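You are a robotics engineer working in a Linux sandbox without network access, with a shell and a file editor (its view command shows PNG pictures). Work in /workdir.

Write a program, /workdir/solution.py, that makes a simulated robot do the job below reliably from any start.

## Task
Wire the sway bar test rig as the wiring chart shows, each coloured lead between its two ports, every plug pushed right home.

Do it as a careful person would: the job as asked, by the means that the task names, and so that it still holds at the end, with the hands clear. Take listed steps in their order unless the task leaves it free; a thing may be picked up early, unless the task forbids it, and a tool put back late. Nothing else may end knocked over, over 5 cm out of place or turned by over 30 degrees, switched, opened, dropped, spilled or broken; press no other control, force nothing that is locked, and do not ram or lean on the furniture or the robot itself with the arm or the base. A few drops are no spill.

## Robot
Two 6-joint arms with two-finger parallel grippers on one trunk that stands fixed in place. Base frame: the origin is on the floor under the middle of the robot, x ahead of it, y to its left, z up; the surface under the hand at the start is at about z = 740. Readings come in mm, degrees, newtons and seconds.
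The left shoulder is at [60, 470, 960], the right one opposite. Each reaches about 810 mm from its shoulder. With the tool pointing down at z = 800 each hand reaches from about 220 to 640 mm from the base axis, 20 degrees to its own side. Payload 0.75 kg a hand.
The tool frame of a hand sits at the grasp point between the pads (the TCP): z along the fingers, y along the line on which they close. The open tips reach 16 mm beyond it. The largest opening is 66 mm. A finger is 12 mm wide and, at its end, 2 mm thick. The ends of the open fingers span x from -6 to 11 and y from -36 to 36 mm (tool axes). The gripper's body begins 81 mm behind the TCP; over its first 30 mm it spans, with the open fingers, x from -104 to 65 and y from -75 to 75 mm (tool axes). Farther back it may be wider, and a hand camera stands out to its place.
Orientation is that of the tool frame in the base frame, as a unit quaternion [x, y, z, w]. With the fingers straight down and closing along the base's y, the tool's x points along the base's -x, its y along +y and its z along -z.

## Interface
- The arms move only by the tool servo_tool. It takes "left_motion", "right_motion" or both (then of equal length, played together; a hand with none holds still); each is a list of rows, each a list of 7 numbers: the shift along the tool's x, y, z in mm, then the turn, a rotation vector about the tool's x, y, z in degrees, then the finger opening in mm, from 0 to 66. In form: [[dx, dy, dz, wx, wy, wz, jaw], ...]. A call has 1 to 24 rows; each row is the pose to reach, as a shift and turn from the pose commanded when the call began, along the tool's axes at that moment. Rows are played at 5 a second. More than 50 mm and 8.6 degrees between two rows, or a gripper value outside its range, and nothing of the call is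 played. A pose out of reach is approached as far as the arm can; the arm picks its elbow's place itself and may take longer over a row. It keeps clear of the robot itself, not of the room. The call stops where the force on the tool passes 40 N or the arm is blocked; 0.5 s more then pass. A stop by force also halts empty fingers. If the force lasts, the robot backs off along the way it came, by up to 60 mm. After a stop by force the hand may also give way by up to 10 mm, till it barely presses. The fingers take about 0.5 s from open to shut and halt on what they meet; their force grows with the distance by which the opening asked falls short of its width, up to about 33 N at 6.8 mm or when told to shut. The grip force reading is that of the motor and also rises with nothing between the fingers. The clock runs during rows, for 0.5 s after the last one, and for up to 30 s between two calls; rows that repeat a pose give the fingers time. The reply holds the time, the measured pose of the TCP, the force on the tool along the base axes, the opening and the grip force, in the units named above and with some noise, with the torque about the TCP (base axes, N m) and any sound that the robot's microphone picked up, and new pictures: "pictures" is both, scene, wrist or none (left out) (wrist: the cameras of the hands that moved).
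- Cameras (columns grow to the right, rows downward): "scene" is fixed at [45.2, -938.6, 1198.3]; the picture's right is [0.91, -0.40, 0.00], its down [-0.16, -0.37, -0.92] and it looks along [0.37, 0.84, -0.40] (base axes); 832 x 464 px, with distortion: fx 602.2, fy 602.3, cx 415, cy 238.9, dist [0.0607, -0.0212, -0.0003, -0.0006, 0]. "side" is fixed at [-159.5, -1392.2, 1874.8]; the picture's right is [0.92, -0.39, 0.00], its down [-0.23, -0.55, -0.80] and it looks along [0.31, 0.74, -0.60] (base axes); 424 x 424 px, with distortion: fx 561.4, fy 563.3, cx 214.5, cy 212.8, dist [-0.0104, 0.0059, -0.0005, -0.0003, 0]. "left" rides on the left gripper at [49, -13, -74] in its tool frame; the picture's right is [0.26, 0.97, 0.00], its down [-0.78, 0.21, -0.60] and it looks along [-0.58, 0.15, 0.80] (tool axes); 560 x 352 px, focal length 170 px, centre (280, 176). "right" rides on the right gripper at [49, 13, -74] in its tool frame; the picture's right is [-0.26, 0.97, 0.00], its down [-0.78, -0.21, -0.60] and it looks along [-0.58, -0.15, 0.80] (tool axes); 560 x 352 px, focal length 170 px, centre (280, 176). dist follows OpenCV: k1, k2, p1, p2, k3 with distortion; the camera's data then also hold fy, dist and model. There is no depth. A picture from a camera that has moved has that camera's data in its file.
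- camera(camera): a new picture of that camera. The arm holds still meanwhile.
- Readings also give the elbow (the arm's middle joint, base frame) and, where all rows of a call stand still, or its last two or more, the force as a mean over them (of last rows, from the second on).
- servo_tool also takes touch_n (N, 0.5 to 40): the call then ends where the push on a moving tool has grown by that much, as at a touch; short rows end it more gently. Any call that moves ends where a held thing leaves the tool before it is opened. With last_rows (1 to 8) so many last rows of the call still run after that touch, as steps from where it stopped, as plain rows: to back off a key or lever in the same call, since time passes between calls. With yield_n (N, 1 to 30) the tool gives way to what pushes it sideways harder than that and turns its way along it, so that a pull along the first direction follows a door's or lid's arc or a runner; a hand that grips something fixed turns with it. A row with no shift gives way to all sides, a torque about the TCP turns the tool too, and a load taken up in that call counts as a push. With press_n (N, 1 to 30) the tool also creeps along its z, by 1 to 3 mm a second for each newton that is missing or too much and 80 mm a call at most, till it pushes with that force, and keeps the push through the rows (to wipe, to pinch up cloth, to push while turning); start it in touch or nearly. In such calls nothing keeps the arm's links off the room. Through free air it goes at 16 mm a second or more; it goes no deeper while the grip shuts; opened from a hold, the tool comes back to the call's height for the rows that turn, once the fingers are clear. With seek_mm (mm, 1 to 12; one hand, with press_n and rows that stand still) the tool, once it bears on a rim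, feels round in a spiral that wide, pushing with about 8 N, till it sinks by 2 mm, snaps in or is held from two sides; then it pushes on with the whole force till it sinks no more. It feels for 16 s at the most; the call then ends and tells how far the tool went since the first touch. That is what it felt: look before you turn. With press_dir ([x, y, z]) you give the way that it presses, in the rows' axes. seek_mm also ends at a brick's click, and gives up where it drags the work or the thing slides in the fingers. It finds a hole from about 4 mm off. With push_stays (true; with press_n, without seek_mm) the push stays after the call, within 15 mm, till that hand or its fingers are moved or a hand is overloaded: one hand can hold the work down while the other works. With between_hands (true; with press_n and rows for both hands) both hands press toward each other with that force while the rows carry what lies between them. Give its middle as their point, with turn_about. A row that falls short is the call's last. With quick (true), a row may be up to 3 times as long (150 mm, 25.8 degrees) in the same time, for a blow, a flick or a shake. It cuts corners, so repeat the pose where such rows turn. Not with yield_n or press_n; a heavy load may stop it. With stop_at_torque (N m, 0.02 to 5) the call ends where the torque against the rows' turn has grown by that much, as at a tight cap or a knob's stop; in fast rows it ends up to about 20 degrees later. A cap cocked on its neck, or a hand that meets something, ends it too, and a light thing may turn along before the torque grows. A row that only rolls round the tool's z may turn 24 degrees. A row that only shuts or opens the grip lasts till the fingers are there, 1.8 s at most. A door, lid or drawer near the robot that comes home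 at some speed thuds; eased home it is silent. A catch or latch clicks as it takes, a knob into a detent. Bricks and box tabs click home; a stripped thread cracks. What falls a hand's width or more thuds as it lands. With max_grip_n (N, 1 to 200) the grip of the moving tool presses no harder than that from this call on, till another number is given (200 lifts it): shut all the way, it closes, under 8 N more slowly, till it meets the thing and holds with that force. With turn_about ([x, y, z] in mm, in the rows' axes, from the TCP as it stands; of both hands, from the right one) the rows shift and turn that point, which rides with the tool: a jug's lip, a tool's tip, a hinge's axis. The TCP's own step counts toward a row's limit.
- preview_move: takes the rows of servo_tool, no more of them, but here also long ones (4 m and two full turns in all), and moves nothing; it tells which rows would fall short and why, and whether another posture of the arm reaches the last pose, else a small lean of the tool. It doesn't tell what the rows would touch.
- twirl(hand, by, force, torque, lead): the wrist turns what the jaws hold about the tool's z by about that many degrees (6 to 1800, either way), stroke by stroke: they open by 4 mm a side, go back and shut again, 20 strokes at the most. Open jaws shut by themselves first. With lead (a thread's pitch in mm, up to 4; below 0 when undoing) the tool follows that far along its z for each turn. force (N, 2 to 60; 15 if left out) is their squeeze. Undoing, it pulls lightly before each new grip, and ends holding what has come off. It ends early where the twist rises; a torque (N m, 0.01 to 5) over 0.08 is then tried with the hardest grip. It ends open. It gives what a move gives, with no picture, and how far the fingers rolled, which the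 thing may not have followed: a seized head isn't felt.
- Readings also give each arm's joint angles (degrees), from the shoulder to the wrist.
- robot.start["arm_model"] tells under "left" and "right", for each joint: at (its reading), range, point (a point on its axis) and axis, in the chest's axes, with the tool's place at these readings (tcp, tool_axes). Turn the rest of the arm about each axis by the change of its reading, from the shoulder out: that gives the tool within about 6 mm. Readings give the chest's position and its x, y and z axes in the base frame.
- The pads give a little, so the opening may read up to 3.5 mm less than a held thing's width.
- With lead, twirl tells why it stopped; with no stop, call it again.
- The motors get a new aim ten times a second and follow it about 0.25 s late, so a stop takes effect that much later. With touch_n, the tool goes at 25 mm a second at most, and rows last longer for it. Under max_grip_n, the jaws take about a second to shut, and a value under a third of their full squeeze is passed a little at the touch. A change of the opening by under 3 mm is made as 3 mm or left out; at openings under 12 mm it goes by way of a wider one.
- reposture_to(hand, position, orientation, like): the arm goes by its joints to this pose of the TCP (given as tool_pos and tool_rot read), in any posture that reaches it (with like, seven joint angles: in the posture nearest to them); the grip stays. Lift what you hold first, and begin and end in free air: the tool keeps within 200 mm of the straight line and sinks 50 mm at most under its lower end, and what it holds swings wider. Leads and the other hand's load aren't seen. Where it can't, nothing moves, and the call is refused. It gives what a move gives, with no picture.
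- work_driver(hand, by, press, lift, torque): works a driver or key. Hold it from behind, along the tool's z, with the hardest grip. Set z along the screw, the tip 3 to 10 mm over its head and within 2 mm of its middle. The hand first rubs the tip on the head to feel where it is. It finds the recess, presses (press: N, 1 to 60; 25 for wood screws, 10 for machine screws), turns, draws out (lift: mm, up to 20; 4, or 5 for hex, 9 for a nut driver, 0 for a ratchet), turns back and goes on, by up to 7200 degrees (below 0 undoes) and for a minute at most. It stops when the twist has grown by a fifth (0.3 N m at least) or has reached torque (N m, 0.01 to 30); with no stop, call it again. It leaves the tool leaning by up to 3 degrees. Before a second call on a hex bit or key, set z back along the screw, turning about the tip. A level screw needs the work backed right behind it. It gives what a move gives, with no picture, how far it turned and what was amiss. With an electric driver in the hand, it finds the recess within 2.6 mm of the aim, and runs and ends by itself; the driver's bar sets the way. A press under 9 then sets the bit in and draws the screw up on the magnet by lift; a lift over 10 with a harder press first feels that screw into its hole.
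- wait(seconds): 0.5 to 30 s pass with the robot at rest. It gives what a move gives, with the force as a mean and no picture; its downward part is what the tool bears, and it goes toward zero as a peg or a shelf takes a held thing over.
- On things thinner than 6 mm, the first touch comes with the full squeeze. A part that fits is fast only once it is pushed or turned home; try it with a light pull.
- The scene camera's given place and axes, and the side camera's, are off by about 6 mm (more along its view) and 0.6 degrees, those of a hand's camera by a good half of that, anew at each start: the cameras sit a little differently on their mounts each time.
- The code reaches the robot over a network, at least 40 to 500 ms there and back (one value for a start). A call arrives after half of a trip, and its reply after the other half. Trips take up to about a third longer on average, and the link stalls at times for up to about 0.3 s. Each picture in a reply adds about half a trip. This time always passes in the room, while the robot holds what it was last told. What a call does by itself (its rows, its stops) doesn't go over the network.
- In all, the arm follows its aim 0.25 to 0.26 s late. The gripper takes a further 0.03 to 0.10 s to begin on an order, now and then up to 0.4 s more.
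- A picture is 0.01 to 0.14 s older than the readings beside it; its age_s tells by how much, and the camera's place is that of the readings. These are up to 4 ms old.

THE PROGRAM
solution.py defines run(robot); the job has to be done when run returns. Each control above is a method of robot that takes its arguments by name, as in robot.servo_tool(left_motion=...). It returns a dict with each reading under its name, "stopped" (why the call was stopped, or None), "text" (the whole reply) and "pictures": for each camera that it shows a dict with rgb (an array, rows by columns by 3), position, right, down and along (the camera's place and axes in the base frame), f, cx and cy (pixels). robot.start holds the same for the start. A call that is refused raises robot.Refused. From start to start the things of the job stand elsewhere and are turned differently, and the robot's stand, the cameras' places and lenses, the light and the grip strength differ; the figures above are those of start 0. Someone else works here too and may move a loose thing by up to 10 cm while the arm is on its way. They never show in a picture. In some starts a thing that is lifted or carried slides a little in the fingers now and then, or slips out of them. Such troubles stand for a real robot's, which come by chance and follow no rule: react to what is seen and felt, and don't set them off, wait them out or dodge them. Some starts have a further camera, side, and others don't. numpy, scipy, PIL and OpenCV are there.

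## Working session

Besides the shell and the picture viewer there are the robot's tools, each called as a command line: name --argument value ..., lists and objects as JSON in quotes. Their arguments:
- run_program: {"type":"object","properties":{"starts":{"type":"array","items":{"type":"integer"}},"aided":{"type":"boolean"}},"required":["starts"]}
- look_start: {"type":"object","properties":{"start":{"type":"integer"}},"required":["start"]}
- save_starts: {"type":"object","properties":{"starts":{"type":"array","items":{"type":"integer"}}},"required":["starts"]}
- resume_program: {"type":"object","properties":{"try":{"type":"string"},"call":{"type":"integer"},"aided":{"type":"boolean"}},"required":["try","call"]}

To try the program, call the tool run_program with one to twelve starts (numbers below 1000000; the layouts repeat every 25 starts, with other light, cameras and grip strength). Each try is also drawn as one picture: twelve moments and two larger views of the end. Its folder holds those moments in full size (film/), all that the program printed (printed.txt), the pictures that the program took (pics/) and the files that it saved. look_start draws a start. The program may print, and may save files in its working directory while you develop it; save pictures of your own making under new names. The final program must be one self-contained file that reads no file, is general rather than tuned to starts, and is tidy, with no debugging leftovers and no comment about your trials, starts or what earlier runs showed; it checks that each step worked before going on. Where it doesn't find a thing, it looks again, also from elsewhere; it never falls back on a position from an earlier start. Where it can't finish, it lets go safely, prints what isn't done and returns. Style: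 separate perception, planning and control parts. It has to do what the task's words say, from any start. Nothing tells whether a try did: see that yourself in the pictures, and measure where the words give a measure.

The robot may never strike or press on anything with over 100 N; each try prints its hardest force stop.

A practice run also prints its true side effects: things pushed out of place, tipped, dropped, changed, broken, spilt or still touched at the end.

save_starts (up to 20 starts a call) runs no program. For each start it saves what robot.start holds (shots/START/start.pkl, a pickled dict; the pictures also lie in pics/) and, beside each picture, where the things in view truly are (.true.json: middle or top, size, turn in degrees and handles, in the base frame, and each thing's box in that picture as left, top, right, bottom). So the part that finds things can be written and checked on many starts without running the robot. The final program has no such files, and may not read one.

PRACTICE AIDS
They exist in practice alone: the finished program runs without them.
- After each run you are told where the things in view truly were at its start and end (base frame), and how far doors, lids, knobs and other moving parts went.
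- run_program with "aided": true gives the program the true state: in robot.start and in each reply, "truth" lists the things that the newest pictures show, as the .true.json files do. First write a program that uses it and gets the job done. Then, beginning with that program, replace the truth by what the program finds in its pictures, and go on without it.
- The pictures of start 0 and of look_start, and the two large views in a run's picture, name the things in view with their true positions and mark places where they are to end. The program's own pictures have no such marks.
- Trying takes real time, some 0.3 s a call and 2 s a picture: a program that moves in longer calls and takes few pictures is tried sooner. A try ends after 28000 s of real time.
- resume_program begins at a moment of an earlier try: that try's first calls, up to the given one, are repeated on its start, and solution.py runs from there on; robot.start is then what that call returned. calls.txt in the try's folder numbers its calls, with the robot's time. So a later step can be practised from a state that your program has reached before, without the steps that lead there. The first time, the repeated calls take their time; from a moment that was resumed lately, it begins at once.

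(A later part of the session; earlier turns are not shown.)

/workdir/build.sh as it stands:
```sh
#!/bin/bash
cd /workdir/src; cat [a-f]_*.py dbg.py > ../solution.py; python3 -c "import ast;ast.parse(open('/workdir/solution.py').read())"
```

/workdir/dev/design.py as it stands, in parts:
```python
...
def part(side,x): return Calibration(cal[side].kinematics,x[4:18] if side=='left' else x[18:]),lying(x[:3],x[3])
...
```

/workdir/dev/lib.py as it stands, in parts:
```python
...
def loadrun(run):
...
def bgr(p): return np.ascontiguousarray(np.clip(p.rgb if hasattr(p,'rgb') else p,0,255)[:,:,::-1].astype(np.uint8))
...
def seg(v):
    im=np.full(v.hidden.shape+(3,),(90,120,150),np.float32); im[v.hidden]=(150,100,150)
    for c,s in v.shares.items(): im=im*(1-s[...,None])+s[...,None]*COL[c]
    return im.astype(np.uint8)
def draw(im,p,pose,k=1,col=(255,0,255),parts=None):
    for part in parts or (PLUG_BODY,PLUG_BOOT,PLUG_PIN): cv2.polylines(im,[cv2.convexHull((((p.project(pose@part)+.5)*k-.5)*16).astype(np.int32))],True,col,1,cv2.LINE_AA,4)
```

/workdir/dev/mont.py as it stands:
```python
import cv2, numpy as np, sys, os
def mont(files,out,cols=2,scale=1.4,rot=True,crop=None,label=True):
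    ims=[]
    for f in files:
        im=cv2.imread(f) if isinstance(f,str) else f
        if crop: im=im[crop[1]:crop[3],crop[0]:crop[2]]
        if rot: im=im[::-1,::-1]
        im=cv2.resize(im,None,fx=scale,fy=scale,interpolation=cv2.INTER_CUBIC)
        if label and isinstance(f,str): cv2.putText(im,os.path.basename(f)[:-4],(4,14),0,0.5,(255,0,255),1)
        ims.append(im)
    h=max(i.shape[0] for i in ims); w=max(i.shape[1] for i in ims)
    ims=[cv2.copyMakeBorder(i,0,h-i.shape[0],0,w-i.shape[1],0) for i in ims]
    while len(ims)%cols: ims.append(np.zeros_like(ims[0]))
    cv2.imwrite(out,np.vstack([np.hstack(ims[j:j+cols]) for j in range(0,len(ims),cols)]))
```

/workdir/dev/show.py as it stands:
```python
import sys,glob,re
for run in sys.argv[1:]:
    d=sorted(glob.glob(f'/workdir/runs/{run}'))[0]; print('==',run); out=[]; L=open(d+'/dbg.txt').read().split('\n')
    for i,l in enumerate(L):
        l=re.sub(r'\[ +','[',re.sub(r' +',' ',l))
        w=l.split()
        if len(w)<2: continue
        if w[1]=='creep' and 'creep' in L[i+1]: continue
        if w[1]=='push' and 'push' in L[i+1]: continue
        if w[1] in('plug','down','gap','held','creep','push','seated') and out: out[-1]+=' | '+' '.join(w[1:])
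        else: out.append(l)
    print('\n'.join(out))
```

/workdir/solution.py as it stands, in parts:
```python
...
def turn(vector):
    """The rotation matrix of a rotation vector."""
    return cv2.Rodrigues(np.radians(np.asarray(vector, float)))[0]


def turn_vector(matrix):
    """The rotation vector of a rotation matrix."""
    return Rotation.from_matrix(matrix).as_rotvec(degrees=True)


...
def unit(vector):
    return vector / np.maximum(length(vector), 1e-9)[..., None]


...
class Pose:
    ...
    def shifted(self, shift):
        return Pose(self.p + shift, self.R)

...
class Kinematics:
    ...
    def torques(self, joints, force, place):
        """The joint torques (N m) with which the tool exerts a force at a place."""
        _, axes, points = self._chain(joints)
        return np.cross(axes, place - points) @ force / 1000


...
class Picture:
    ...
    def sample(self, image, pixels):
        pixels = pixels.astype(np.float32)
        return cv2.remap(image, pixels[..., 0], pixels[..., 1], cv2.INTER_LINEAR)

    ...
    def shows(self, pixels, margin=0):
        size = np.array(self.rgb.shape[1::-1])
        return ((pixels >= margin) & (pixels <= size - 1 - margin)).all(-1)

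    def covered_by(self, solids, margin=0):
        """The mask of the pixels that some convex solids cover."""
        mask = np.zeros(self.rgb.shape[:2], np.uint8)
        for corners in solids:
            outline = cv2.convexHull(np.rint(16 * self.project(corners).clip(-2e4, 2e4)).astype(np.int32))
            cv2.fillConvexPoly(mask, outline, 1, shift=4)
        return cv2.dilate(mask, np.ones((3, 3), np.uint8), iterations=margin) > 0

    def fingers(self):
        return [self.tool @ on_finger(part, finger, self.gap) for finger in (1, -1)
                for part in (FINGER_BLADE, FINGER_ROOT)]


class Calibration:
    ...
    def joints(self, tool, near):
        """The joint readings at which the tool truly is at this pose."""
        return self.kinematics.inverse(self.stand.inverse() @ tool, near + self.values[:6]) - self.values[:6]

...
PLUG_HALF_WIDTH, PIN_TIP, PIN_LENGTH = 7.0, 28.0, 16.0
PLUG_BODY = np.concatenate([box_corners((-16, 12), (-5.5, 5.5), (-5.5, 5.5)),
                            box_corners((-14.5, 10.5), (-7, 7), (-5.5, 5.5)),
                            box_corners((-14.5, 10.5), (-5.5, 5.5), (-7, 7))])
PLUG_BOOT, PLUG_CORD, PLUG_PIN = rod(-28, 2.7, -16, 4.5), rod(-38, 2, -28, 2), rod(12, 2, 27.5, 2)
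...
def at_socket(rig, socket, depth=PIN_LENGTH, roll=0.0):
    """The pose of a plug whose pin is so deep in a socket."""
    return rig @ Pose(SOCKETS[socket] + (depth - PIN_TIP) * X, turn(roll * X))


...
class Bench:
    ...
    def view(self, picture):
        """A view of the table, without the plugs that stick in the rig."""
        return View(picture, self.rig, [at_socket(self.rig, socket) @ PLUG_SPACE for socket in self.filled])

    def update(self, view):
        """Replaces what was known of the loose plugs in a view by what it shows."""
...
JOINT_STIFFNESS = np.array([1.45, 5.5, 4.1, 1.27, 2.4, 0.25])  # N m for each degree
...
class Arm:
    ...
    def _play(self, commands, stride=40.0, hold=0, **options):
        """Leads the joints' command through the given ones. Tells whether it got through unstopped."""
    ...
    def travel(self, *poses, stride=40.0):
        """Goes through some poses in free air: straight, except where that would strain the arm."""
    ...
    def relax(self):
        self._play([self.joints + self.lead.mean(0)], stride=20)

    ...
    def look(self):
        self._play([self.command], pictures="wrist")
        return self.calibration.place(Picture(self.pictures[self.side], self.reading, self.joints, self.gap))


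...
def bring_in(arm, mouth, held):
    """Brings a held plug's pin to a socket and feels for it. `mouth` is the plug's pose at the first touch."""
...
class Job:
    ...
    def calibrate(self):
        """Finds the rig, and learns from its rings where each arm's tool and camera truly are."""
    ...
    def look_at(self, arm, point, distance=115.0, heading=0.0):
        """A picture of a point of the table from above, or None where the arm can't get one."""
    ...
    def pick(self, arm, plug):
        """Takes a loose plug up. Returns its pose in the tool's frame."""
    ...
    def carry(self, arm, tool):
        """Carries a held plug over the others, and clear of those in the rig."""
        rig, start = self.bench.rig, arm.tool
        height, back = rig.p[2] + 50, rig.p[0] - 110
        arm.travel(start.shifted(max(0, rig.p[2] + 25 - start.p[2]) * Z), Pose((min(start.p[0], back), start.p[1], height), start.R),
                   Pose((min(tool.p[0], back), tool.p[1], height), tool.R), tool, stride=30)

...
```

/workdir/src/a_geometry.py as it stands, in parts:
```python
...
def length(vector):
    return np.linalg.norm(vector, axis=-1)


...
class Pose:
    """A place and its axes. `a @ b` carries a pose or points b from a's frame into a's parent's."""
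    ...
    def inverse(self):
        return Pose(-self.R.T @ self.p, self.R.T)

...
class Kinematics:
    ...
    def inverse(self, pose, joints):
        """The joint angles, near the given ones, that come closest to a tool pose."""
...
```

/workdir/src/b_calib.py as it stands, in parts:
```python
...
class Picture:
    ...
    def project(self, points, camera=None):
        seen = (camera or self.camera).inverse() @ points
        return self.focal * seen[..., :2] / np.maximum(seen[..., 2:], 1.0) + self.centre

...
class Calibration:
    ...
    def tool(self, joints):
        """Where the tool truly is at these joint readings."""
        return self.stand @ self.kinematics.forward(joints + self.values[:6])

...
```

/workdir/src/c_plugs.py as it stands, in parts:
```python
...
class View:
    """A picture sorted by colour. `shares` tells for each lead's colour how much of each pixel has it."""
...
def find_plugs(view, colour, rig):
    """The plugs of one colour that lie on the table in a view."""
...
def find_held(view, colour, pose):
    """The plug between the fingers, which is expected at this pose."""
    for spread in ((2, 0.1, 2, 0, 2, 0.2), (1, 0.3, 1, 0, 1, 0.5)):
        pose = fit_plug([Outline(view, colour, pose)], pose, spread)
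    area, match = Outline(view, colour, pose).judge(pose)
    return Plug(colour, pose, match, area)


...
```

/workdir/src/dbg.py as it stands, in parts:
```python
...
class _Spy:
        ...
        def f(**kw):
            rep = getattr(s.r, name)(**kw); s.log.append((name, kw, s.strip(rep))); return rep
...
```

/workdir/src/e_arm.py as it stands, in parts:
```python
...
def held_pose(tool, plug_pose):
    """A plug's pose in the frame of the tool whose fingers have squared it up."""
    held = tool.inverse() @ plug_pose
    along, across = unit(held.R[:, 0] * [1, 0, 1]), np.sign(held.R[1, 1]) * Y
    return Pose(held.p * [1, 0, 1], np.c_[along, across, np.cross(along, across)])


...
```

```bash
cd /workdir/dev; cat >> lib.py <<'EOF'
def dbg(*a): pass
def events(run):
    d=sorted(glob.glob(f'/workdir/runs/{run}'))[0]
    return [(int(l.split()[0]),l.split()[1],l) for l in open(d+'/dbg.txt') if l.split() and l.split()[0].isdigit()]
def crop(im,p,pose,k=6,r=(45,55),over=True,parts=None):
    c=np.rint(p.project(pose.p)).astype(int); big=cv2.resize(im,None,fx=k,fy=k,interpolation=cv2.INTER_CUBIC)
    if over: draw(big,p,pose,k,parts=parts)
    big=cv2.copyMakeBorder(big,600,600,600,600,0)
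    return big[600+k*(c[1]-r[1]):600+k*(c[1]+r[1]),600+k*(c[0]-r[0]):600+k*(c[0]+r[0])]
EOF
cat > f0.py <<'EOF'
from lib import *
run='012_start0'; P,rig,cal,log=loadrun(run); byc={p.call:p for p in P}; ims=[]
ev=events(run); col=None; done=set(); row=[]
for c,k,l in ev:
    if k=='MOVE': col=l.split()[3]; row=[]
    if k=='plug' and col not in done:
        p=byc[c]; v=View(p,rig); q=min(find_plugs(v,col,rig),key=lambda q:length(q.pose.p-p.tool.p)); row+=[crop(bgr(p),p,q.pose,4),crop(seg(v),p,q.pose,4)]
    if k=='gap' and col not in done and len(row)==2:
        r=log[c][2]; s=p.side; j=cal[s].kinematics.inverse(Pose(r[s+'_tool_pos'],Rotation.from_quat(r[s+'_tool_rot']).as_matrix()),p.joints); held=held_pose(cal[s].tool(j),q.pose)
    if k=='held' and col not in done:
        p=byc[c]; v=View(p,rig); f=find_held(v,col,p.tool@held); row+=[crop(bgr(p),p,p.tool@held,4),crop(seg(v),p,f.pose,4)]
        if col in ('yellow','white','black','blue'): ims+=row
        done.add(col)
mont(ims,'/workdir/pics/a.png',4,1)
EOF
python3 f0.py
```

```text
(no output)
```

View /workdir/pics/a.png

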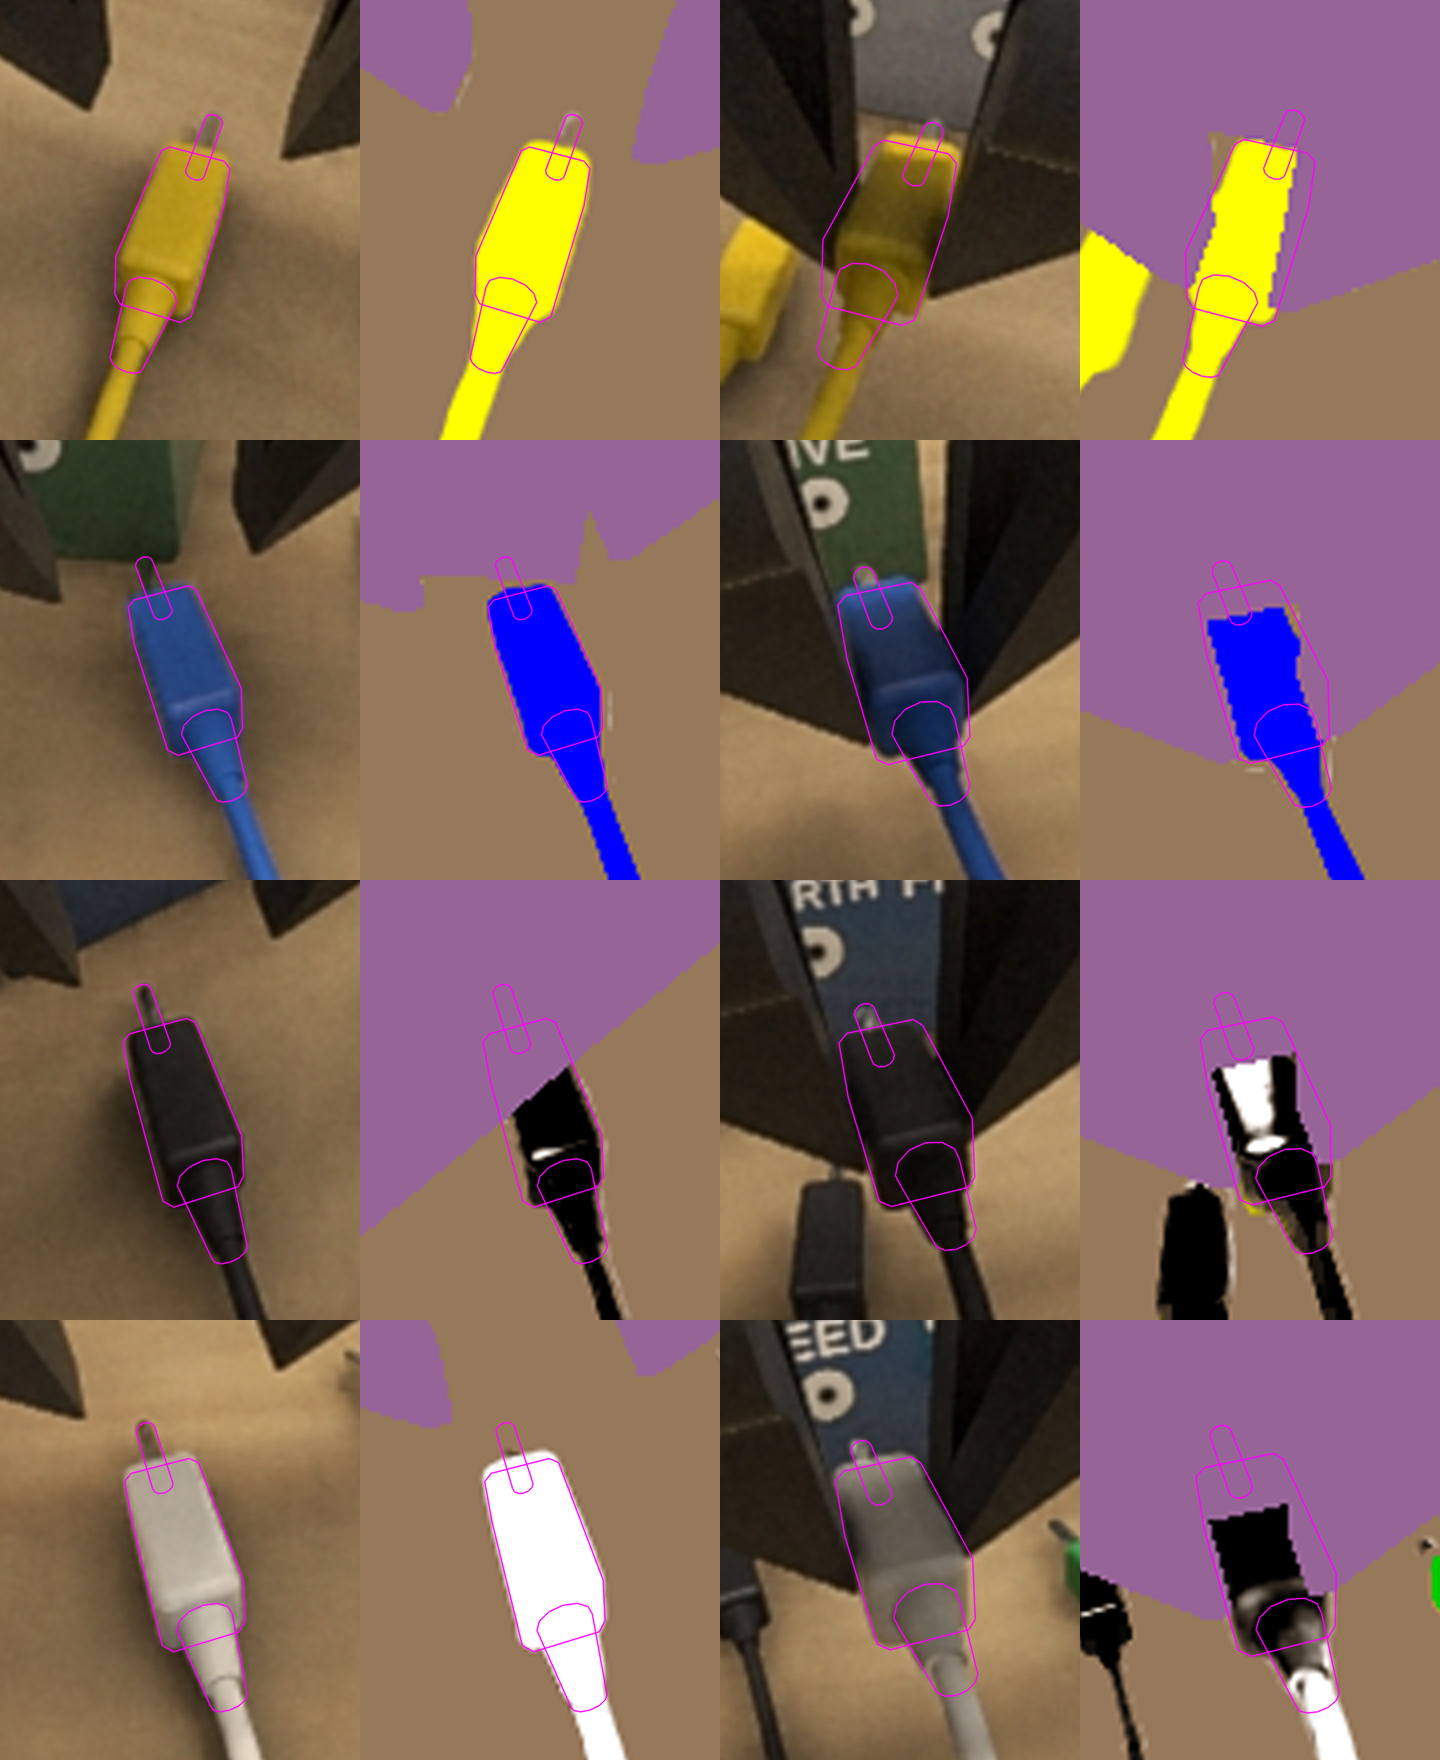

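```bash
cd /workdir; cat > dev/x_push.py <<'EOF'

def xpush(arm, mouth, held, force, dz=0, dy=0, dither=None, rebase=False, lead='dir'):
    tip = mouth.inverse() @ arm.tool @ held @ (PIN_TIP * X) - PIN_TIP * X
    sg = np.sign(force)
    goal = mouth @ Pose((tip[0] + sg, tip[1] * rebase + dy, tip[2] * rebase + dz))
    cal = arm.calibration
    q = cal.joints(goal @ held.inverse(), arm.joints); q2 = cal.joints(goal @ Pose(5 * sg * X) @ held.inverse(), arm.joints)
    wind = arm.kinematics.torques(arm.joints, force * mouth.R[:, 0], goal @ (PIN_TIP * X)) / JOINT_STIFFNESS
    ld = arm.lead[(q2 > q).astype(int), range(6)] if lead == 'dir' else arm.lead.mean(0)
    cmds = [q + ld + wind]
    if dither is not None:
        for s in (1, -1):
            d = s * np.array(dither, float)
            cmds += [cal.joints(goal @ Pose(PIN_TIP * X) @ Pose(d[:3], turn(d[3:])) @ Pose(-PIN_TIP * X) @ held.inverse(), arm.joints) + ld + wind] * 2
        cmds.append(cmds[0])
    ok = arm._play(cmds, stride=8, hold=2)
    return ok, mouth.inverse() @ arm.tool @ held @ (PIN_TIP * X) - PIN_TIP * X

def run(robot):
    job = Job(robot); job.calibrate(); bench = job.bench
    bench.wiring = 'red yellow red white black green yellow black white blue green blue'.split()
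    arm = job.arms[1]
    bench.update(bench.view(job.look_at(arm, np.array([440, -300.]), 130)))
    plug = max((p for p in bench.loose if p.colour == 'green'), key=lambda p: p.pose.p[1])
    held = job.pick(arm, plug) @ Pose(2.5 * X)
    mouth = at_socket(bench.rig, 7, 0, 0)
    job.carry(arm, (mouth @ Pose(-70 * X) @ held.inverse()).shifted(15 * Z))
    for name, kw in (('A', {}), ('z-1.5', dict(dz=-1.5)), ('z+1.5', dict(dz=1.5)), ('dithZ', dict(dither=(0, 0, 3, 0, 0, 0))), ('dithY', dict(dither=(0, 6, 0, 0, 0, 0))),
                     ('pitch', dict(dither=(0, 0, 0, 0, 3, 0))), ('rebase', dict(rebase=True)), ('A', {})):
        bring_in(arm, mouth, held); arm.snapped = False; out = []
        for force in range(6, 33, 2):
            ok, tip = xpush(arm, mouth, held, force, **kw); out.append('%d:%.1f' % (force, tip[0]))
            if arm.snapped or not ok: break
        dbg('RES', name, ' '.join(out), tip, 'SNAP' * arm.snapped, np.array(SPY.log[-1][2]['right_ft_force']))
        arm.relax()
        if name == 'A': arm.look()
        for force in range(6, 37, 3):
            ok, tip = xpush(arm, mouth, held, -force)
            if tip[0] < 3 or not ok: break
        dbg('  pull', force, tip)
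        arm.travel(mouth @ Pose(-30 * X) @ held.inverse(), stride=15)
EOF
cd src; cat [a-f]_*.py ../dev/x_push.py dbg.py > ../solution.py
```

```text
(no output)
```

run_program --starts '[0,4,9]'

```text
start 0: the program ran to its end; ended at 373 s after 272 calls; force stops 1, the hardest at 41 N; side effects: rig green lead a is still touched; picture: runs/013_start0/film.png
truly, at the start (base frame, mm): red test lead middle [307.0, 10.0, 743.0]; red plug middle [414.0, 90.0, 747.0], turned -65.0 degrees; red plug middle [437.0, 38.0, 747.0], turned -65.0 degrees; yellow test lead middle [324.0, 208.0, 743.0]; yellow plug middle [450.0, 249.0, 747.0], turned -84.0 degrees; yellow plug middle [456.0, 193.0, 747.0], turned -84.0 degrees; black test lead middle [353.0, -103.0, 744.0]; black plug middle [489.0, -122.0, 747.0], turned -109.0 degrees; black plug middle [460.0, -171.0, 747.0], turned -108.0 degrees; white test lead middle [291.0, -89.0, 744.0]; white plug middle [405.0, -30.0, 747.0], turned -72.0 degrees; white plug middle [426.0, -79.0, 747.0], turned -83.0 degrees; blue test lead middle [406.0, -517.0, 743.0]; blue plug middle [511.0, -435.0, 747.0], turned -64.0 degrees; blue plug middle [535.0, -486.0, 747.0], turned -64.0 degrees; green test lead middle [364.0, -349.0, 743.0]
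truly, at the end (base frame, mm): red test lead middle [307.0, 10.0, 743.0]; red plug middle [414.0, 90.0, 747.0], turned -65.0 degrees; red plug middle [437.0, 38.0, 747.0], turned -65.0 degrees; yellow test lead middle [324.0, 208.0, 743.0]; yellow plug middle [450.0, 249.0, 747.0], turned -84.0 degrees; yellow plug middle [456.0, 193.0, 747.0], turned -84.0 degrees; black test lead middle [353.0, -104.0, 744.0]; black plug middle [489.0, -122.0, 747.0], turned -109.0 degrees; black plug middle [457.0, -179.0, 747.0], turned -111.0 degrees; white test lead middle [291.0, -89.0, 744.0]; white plug middle [405.0, -30.0, 747.0], turned -72.0 degrees; white plug middle [426.0, -79.0, 747.0], turned -83.0 degrees; blue test lead middle [406.0, -517.0, 743.0]; blue plug middle [511.0, -435.0, 747.0], turned -64.0 degrees; blue plug middle [535.0, -486.0, 747.0], turned -64.0 degrees; green test lead middle [365.0, -247.0, 748.0]
calls 273 clock 373.2 real 393 setbacks 0

start 4: the program ran to its end; ended at 436 s after 271 calls; force stops 0; side effects: rig green lead a is still touched; picture: runs/013_start4/film.png
truly, at the start (base frame, mm): red test lead middle [287.0, 100.0, 743.0]; red plug middle [424.0, 114.0, 747.0], turned -94.0 degrees; red plug middle [409.0, 71.0, 747.0], turned -89.0 degrees; yellow test lead middle [282.0, 197.0, 743.0]; yellow plug middle [408.0, 238.0, 747.0], turned -84.0 degrees; yellow plug middle [414.0, 182.0, 747.0], turned -84.0 degrees; black test lead middle [347.0, -104.0, 743.0]; black plug middle [477.0, -132.0, 747.0], turned -114.0 degrees; black plug middle [454.0, -183.0, 747.0], turned -114.0 degrees; white test lead middle [296.0, 22.0, 743.0]; white plug middle [426.0, -4.0, 747.0], turned -112.0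 degrees; white plug middle [405.0, -52.0, 747.0], turned -116.0 degrees; blue test lead middle [318.0, -409.0, 743.0]; blue plug middle [449.0, -388.0, 747.0], turned -93.0 degrees; blue plug middle [446.0, -444.0, 747.0], turned -93.0 degrees; green test lead middle [305.0, -286.0, 743.0]
truly, at the end (base frame, mm): red test lead middle [287.0, 100.0, 743.0]; red plug middle [424.0, 114.0, 747.0], turned -94.0 degrees; red plug middle [409.0, 71.0, 747.0], turned -89.0 degrees; yellow test lead middle [282.0, 197.0, 743.0]; yellow plug middle [408.0, 238.0, 747.0], turned -84.0 degrees; yellow plug middle [414.0, 182.0, 747.0], turned -84.0 degrees; black test lead middle [347.0, -104.0, 743.0]; black plug middle [477.0, -132.0, 747.0], turned -114.0 degrees; black plug middle [454.0, -183.0, 747.0], turned -114.0 degrees; white test lead middle [296.0, 22.0, 743.0]; white plug middle [426.0, -4.0, 747.0], turned -112.0 degrees; white plug middle [405.0, -52.0, 747.0], turned -116.0 degrees; blue test lead middle [318.0, -409.0, 743.0]; blue plug middle [449.0, -388.0, 747.0], turned -93.0 degrees; blue plug middle [446.0, -444.0, 747.0], turned -93.0 degrees; green test lead middle [341.0, -211.0, 748.0]
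calls 272 clock 436.2 real 432 setbacks 0

start 9: the program ran to its end; ended at 302 s after 238 calls; force stops 0; side effects: rig green lead a is still touched; picture: runs/013_start9/film.png
truly, at the start (base frame, mm): red test lead middle [376.0, 113.0, 743.0]; red plug middle [505.0, 83.0, 747.0], turned -115.0 degrees; red plug middle [481.0, 32.0, 747.0], turned -117.0 degrees; yellow test lead middle [320.0, 209.0, 743.0]; yellow plug middle [461.0, 188.0, 747.0], turned -107.0 degrees; yellow plug middle [428.0, 168.0, 747.0], turned -92.0 degrees; black test lead middle [371.0, -179.0, 743.0]; black plug middle [501.0, -153.0, 747.0], turned -91.0 degrees; black plug middle [500.0, -209.0, 747.0], turned -91.0 degrees; white test lead middle [372.0, -19.0, 743.0]; white plug middle [505.0, -26.0, 747.0], turned -105.0 degrees; white plug middle [490.0, -80.0, 747.0], turned -106.0 degrees; blue test lead middle [336.0, -452.0, 744.0]; blue plug middle [463.0, -411.0, 747.0], turned -83.0 degrees; blue plug middle [467.0, -467.0, 747.0], turned -87.0 degrees; green test lead middle [329.0, -372.0, 743.0]
truly, at the end (base frame, mm): red test lead middle [376.0, 113.0, 743.0]; red plug middle [505.0, 83.0, 747.0], turned -115.0 degrees; red plug middle [481.0, 32.0, 747.0], turned -117.0 degrees; yellow test lead middle [320.0, 209.0, 743.0]; yellow plug middle [461.0, 188.0, 747.0], turned -107.0 degrees; yellow plug middle [428.0, 168.0, 747.0], turned -92.0 degrees; black test lead middle [371.0, -179.0, 743.0]; black plug middle [501.0, -153.0, 747.0], turned -91.0 degrees; black plug middle [500.0, -209.0, 747.0], turned -91.0 degrees; white test lead middle [372.0, -19.0, 743.0]; white plug middle [505.0, -26.0, 747.0], turned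 -105.0 degrees; white plug middle [490.0, -80.0, 747.0], turned -106.0 degrees; blue test lead middle [336.0, -451.0, 743.0]; blue plug middle [463.0, -411.0, 747.0], turned -83.0 degrees; blue plug middle [467.0, -467.0, 747.0], turned -87.0 degrees; green test lead middle [351.0, -228.0, 749.0]
calls 239 clock 302.4 real 373 setbacks 0
```

```bash
cd /workdir; for s in 0 4 9; do grep -h "RES\|pull\|STOP\|Error\|Setback" runs/013_start$s/dbg.txt | cut -c1-250; echo; done
```

```text
72 RES A 6:0.6 8:1.0 10:5.1 12:9.2 14:10.8 16:11.5 18:15.3 [15.3  1.   1. ] SNAP [-17.6  -2.8  -2.1]
80   pull 21 [-32.4  28.9 -13.2]
101 RES z-1.5 6:4.7 8:5.3 10:8.8 12:9.0 14:9.0 16:9.1 18:9.2 20:9.6 22:9.9 24:10.8 26:16.0 [16.   1.4  0.2] SNAP [-26.8  -2.5  -2.5]
108   pull 21 [-31.1  29.9 -11.6]
128 RES z+1.5 6:1.2 8:1.2 10:1.1 12:1.2 14:1.3 16:1.5 18:1.5 20:1.8 22:9.1 24:11.8 26:15.6 [15.6  1.   2.1] SNAP [-25.   -1.4  -3. ]
135   pull 21 [-22.2  31.9  -5.5]
158 STOP stopped in row 6 (right hand): the force on the tool passed its limit at 41 N (the readings are from after the stop); the commanded pose is now the measured one []
158 RES dithZ 6:4.5 8:5.9 10:7.3 12:9.0 14:9.5 16:10.1 18:10.2 20:10.7 22:11.1 24:11.5 26:11.7 28:11.8 30:11.7 [11.7  0.1 -0.5]  [-3.4 -3.7  3.3]
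164   pull 18 [-28.6  26.2 -11.8]
183 RES dithY 6:8.8 8:9.6 10:10.0 12:11.0 14:11.8 16:12.1 18:12.3 20:15.4 22:17.2 [17.2  1.1 -0.4] SNAP [-27.2  -4.4   4.7]
191   pull 24 [-26.2  36.8  -6.3]
204 RES pitch 6:4.8 8:9.8 10:13.7 12:17.4 [17.4  0.6  0.7] SNAP [-11.3  -2.3  -3.6]
212   pull 24 [-35.2  35.4 -13.8]
233 RES rebase 6:4.4 8:5.9 10:8.7 12:10.9 14:11.1 16:11.3 18:11.6 20:12.0 22:12.1 24:12.8 26:17.4 [17.4  1.  -0. ] SNAP [-18.6  -0.3  -5.2]
241   pull 24 [-34.7  32.1 -16.1]
265 RES A 6:6.3 8:7.7 10:10.1 12:11.3 14:11.6 16:11.9 18:11.9 20:11.7 22:11.9 24:12.1 26:12.2 28:12.2 30:12.4 32:12.4 [12.4  1.7 -2.1]  [-37.8  -6.4   2.3]
271   pull 15 [-18.7  24.9  -7. ]

75 RES A 6:4.5 8:5.9 10:8.2 12:9.7 14:9.8 16:10.0 18:10.2 20:10.3 22:12.8 24:17.2 [17.2 -0.6  0.8] SNAP [-22.7  -4.   -2.3]
83   pull 21 [-28.   26.6 -12.4]
106 RES z-1.5 6:5.7 8:6.5 10:9.3 12:9.7 14:9.8 16:10.0 18:10.2 20:10.3 22:10.4 24:10.6 26:10.6 28:10.7 30:18.4 [18.4 -0.7  1.5] SNAP [-26.5  -1.3  -3.6]
114   pull 24 [-33.1  29.9 -15.3]
133 RES z+1.5 6:4.8 8:5.7 10:6.2 12:8.9 14:11.4 16:11.7 18:11.8 20:13.7 22:18.0 [18.  -0.5  0.6] SNAP [-16.6  -0.7  -5.2]
141   pull 24 [-33.1  29.3 -15.5]
160 RES dithZ 6:5.8 8:6.9 10:7.8 12:9.7 14:9.9 16:10.2 18:10.5 20:14.5 22:18.5 [18.5 -0.5  0.4] SNAP [-24.   -4.   -0.8]
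168   pull 24 [-33.9  30.2 -15.9]
187 RES dithY 6:7.2 8:10.0 10:11.0 12:11.8 14:12.0 16:12.2 18:12.6 20:15.1 22:19.4 [19.4 -0.1 -0.2] SNAP [-23.7  -3.    5. ]
195   pull 24 [-30.8  31.5 -13.9]
209 RES pitch 6:8.6 8:13.0 10:17.3 12:20.5 [20.5 -0.2 -0.3] SNAP [-15.6  -4.7   0.8]
216   pull 21 [-21.   29.9  -9.1]
236 RES rebase 6:5.1 8:5.7 10:9.4 12:13.2 14:14.0 16:14.2 18:15.3 20:16.3 22:17.0 24:21.2 [21.2 -0.1 -1.1] SNAP [-24.3  -3.5  -0.1]
243   pull 21 [-17.7  32.7  -6.3]
262 RES A 6:6.6 8:8.3 10:10.9 12:14.2 14:14.6 16:14.6 18:15.7 20:17.6 22:21.4 [21.4  0.1 -1.2] SNAP [-22.2  -2.8  -4.4]
270   pull 21 [-22.6  27.  -11.8]

68 RES A 6:2.0 8:6.9 10:11.5 12:16.0 [16.  -0.6  1.1] SNAP [-13.9  -3.3  -0.2]
76   pull 21 [-28.9  29.4 -10.8]
94 RES z-1.5 6:5.7 8:7.2 10:9.0 12:9.4 14:9.7 16:10.3 18:10.5 20:16.1 [16.1 -0.9  0.6] SNAP [-18.3  -4.1  -0.3]
101   pull 21 [-24.4  32.   -6.2]
119 RES z+1.5 6:2.9 8:3.2 10:4.8 12:7.2 14:9.6 16:11.0 18:11.5 20:15.2 [15.2 -0.7  0.4] SNAP [-13.6   1.3  -4.6]
126   pull 21 [-32.8  29.3 -13.4]
142 RES dithZ 6:3.8 8:6.2 10:9.9 12:10.3 14:11.0 16:13.0 18:16.3 [16.3 -0.8 -0. ] SNAP [-20.9  -4.4   2.9]
149   pull 21 [-32.9  25.3 -16. ]
164 RES dithY 6:9.7 8:10.7 10:12.4 12:13.3 14:16.7 [16.7 -0.5 -0.3] SNAP [-15.6  -2.3   3.6]
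172   pull 24 [-36.9  32.  -15.8]
184 RES pitch 6:4.2 8:8.7 10:15.4 [15.4 -0.4  0.7] SNAP [-6.3  0.  -3.6]
190   pull 18 [-24.6  27.5  -8.4]
205 RES rebase 6:7.9 8:10.8 10:12.3 12:14.5 14:16.1 [16.1 -0.7 -0.3] SNAP [-15.4  -2.4  -1.5]
212   pull 21 [ 2.8  1.6 -2.3]
229 RES A 6:5.2 8:6.5 10:9.9 12:10.1 14:11.5 16:12.8 18:16.1 [16.1 -0.7 -0.7] SNAP [-16.5  -1.4  -2.5]
237   pull 21 [-33.   29.  -14.5]
```

```bash
cd /workdir/dev
cat > edge.py <<'EOF'
def find_edges(picture, pose, hidden, reach, parts=None):
    """Points of a plug's outline (in its frame), their normals in the picture, and the pixels where the edge truly is."""
    parts = parts or (PLUG_BODY, PLUG_BOOT, PLUG_CORD, PLUG_PIN)
    hulls = [part[cv2.convexHull(picture.project(pose @ part).astype(np.float32), returnPoints=False)[:, 0]] for part in parts]
    points, normals = [], []
    for hull in hulls[:2]:
        others = [picture.project(pose @ other).astype(np.float32) for other in hulls if other is not hull]
        for start, end in zip(hull, np.roll(hull, -1, axis=0)):
            first, last = picture.project(pose @ np.array([start, end]))
            for share in np.arange(1.5, length(last - first) - 1, 1.5) / length(last - first):
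                pixel = first + share * (last - first)
                if all(cv2.pointPolygonTest(other, pixel.tolist(), True) < -2 for other in others):
                    points.append(start + share * (end - start))
                    normals.append(unit(last - first)[::-1] * [1, -1])
    points, normals, offsets = np.reshape(points, (-1, 3)), np.reshape(normals, (-1, 2)), np.arange(-reach - 1.5, reach + 1.6, 0.25)
    pixels = picture.project(pose @ points)
    lines = pixels[:, None] + offsets[:, None] * normals[:, None]
    rise = length(ndimage.gaussian_filter1d(picture.sample(cv2.GaussianBlur(picture.rgb, (0, 0), 0.6), lines), 2, axis=1, order=1))
    peak = (rise * np.exp(-0.5 * (offsets / reach) ** 2)).argmax(1)
    weight = rise ** 4 * (abs(offsets - offsets[peak, None]) <= 1.5)
    found = pixels + (weight @ offsets / (weight.sum(1) + 1e-9))[:, None] * normals
    good = (rise.max(1) > 1.0) & picture.shows(pixels, 6) & (picture.sample(np.float32(hidden), lines[:, 6:-6]).max(1) == 0)
    return points[good], normals[good], found[good]


def trace_plug(pictures, pose, spread):
    spread = np.array(spread, float)
    free, values = np.flatnonzero(spread), np.zeros(np.count_nonzero(spread))

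    def moved(values):
        change = np.zeros(6)
        change[free] = values
        return pose @ Pose(change[:3], turn(change[3:]))

    for reach in (3, 2, 1.5):
        edges = [(picture, *find_edges(picture, moved(values), hidden, reach)) for picture, hidden in pictures]
        def misfit(values):
            return np.concatenate([((p.project(moved(values) @ points) - found) * normals).sum(1) for p, points, normals, found in edges] + [values / spread[free]])
        values = least_squares(misfit, values, loss="soft_l1", f_scale=0.4, max_nfev=15).x
    return moved(values), edges, misfit(values)
EOF
cat > f1.py <<'EOF'
from lib import *
exec(open('edge.py').read())
rows=[]; ims=[]
for run in ('012_start0','012_start4','012_start7','012_start9'):
    P,rig,cal,log=loadrun(run); byc={p.call:p for p in P}; done=set()
    for c,k,l in events(run):
        if k=='MOVE': col=l.split()[3]
        if k=='plug' and col not in done:
            done.add(col); p=byc[c]; p0=P[P.index(p)-1]; v=View(p,rig); f=find_plugs(v,col,rig)
            if not f: continue
            q=min(f,key=lambda q:length(q.pose.p-p.tool.p)); H=lambda p:(p,p.covered_by(p.fingers(),1))
            a,ea,ra=trace_plug([H(p)],q.pose,(5,5,0,0,0,10)); b,eb,rb=trace_plug([H(p0)],a,(5,5,0,0,0,10)); ab,_,rab=trace_plug([H(p),H(p0)],a,(5,5,5,0,10,10))
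            pts=ea[0][1]; r=ra[:len(pts)]
            m=lambda s: np.median(r[s]) if s.any() else np.nan
            body=pts[:,0]>-16.01
            ch=a.inverse()@ab
            print(run[-1],'%6s'%col,'edge-mask',(q.pose.inverse()@a).p[:2],'hover-near',(a.inverse()@b).p[:2],'3d',ch.p,'%.1f'%turn_vector(ch.R)[1],'| res front %.2f rear %.2f sides %.2f boot %.2f rms %.2f n %d'%(m(pts[:,0]>10.4),m(body&(pts[:,0]<-14.4)),m((pts[:,0]>-14)&(pts[:,0]<10)),m(~body),np.sqrt(np.mean(r**2)),len(r)))
            if run[-1] in '04' and col in('white','black','blue','yellow'):
                im=cv2.resize(bgr(p),None,fx=5,fy=5,interpolation=cv2.INTER_CUBIC); draw(im,p,a,5)
                for x in ea[0][3]: cv2.circle(im,np.rint((x+.5)*5-.5).astype(int).tolist(),1,(0,255,0),-1)
                cc=np.rint(p.project(a.p)*5).astype(int); ims.append(im[cc[1]-220:cc[1]+220,cc[0]-170:cc[0]+170])
mont(ims,'/workdir/pics/a.png',4,1)
EOF
python3 f1.py
```

```text
0 yellow edge-mask [1.92 0.04] hover-near [2.09 0.68] 3d [ 3.77  0.8  -5.56] -6.4 | res front 0.57 rear 0.29 sides 0.50 boot 0.13 rms 0.48 n 60
0    red edge-mask [1.2  0.18] hover-near [ 1.1  -0.35] 3d [ 1.47  0.09 -2.37] 0.3 | res front 0.33 rear 0.14 sides 0.57 boot 0.19 rms 0.53 n 62
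0  green edge-mask [ 1.39 -0.11] hover-near [-0.01 -0.65] 3d [ 6.14 -1.68 -9.6 ] -6.0 | res front 0.27 rear 0.18 sides 0.86 boot 0.15 rms 0.69 n 62
0   blue edge-mask [ 0.94 -0.14] hover-near [ 0.78 -0.13] 3d [ 3.71 -1.22 -7.05] -2.6 | res front 0.07 rear 0.08 sides 0.70 boot 0.14 rms 0.57 n 57
0  black edge-mask [ 0.39 -0.54] hover-near [0.06 0.07] 3d [ 0.8  -0.03 -1.63] -1.1 | res front 0.11 rear 0.20 sides 0.94 boot -0.01 rms 0.75 n 69
0  white edge-mask [1.46 0.07] hover-near [ 0.88 -0.68] 3d [ 0.69 -0.16 -0.77] -2.1 | res front 0.19 rear -0.12 sides 0.14 boot -0.02 rms 0.22 n 71
4 yellow edge-mask [ 2.88 -0.06] hover-near [ 0.62 -0.11] 3d [ 1.45  0.19 -2.3 ] -1.7 | res front 0.33 rear 0.10 sides 0.47 boot 0.13 rms 0.44 n 59
4    red edge-mask [1.74 0.01] hover-near [-0.13 -0.43] 3d [ 2.11  0.36 -4.01] -0.9 | res front 0.37 rear -0.07 sides 0.63 boot 0.36 rms 0.53 n 61
4   blue edge-mask [ 0.87 -0.07] hover-near [ 1.44 -0.51] 3d [ 2.94 -0.88 -5.81] -6.3 | res front 0.31 rear -0.12 sides 0.46 boot 0.18 rms 0.41 n 64
4  green edge-mask [1.31 0.06] hover-near [ 1.96 -0.85] 3d [ 3.94 -0.91 -6.01] -10.2 | res front 0.49 rear 0.03 sides 0.60 boot 0.27 rms 0.55 n 66
4  white edge-mask [1.23 0.24] hover-near [0.91 0.07] 3d [ 0.6   0.1  -0.16] -1.8 | res front 0.04 rear -0.27 sides 0.45 boot 0.01 rms 0.41 n 56
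4  black edge-mask [-1.77 -1.49] hover-near [-6.14  0.72] 3d [-3.57  0.4  -1.16] 21.3 | res front 0.93 rear 0.42 sides 0.56 boot -0.06 rms 1.11 n 55
7    red edge-mask [ 2.07 -0.04] hover-near [ 1.15 -0.74] 3d [ 2.56  0.31 -4.  ] -3.5 | res front 0.20 rear 0.01 sides 0.45 boot 0.32 rms 0.46 n 65
7  green edge-mask [ 1.49 -0.08] hover-near [-0.56 -0.59] 3d [ 6.58 -2.05 -9.5 ] -12.4 | res front 0.16 rear 0.21 sides 1.03 boot 0.30 rms 0.82 n 64
7   blue edge-mask [ 0.96 -0.14] hover-near [ 0.87 -0.75] 3d [ 4.04 -1.53 -8.67] -6.4 | res front 0.27 rear 0.01 sides 0.73 boot 0.39 rms 0.60 n 63
7  black edge-mask [-0.28  0.07] hover-near [-0.26  0.05] 3d [ 2.36 -0.55 -4.94] -4.4 | res front -0.05 rear 0.10 sides 1.13 boot -0.07 rms 0.86 n 69
7  white edge-mask [1.33 0.02] hover-near [ 0.64 -0.38] 3d [ 1.56 -0.33 -2.36] -6.1 | res front 0.27 rear -0.13 sides 0.36 boot -0.04 rms 0.33 n 70
9 yellow edge-mask [ 2.8  -0.11] hover-near [0.57 0.01] 3d [ 1.43  0.24 -2.19] -3.8 | res front 0.30 rear -0.15 sides 0.37 boot 0.12 rms 0.38 n 70
9  green edge-mask [0.61 0.03] hover-near [ 0.12 -0.05] 3d [ 1.96 -0.84 -4.88] -3.8 | res front -0.02 rear -0.08 sides 0.73 boot -0.08 rms 0.59 n 74
9   blue edge-mask [0.69 0.04] hover-near [ 0.93 -0.08] 3d [ 1.7  -0.52 -3.62] -2.8 | res front 0.38 rear -0.31 sides 0.43 boot 0.19 rms 0.39 n 70
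9    red edge-mask [ 1.37 -0.01] hover-near [ 0.63 -0.36] 3d [ 2.88  0.67 -5.28] -6.0 | res front 0.12 rear -0.02 sides 0.60 boot 0.14 rms 0.53 n 66
9  white edge-mask [1.15 0.22] hover-near [ 1.18 -0.09] 3d [ 0.55  0.01 -0.45] -1.3 | res front 0.19 rear -0.12 sides 0.37 boot -0.02 rms 0.42 n 69
9  black edge-mask [-0.31  0.02] hover-near [-0.05  0.21] 3d [ 1.2  -0.07 -2.27] -4.5 | res front 0.03 rear 0.18 sides 0.87 boot 0.00 rms 0.67 n 74
```

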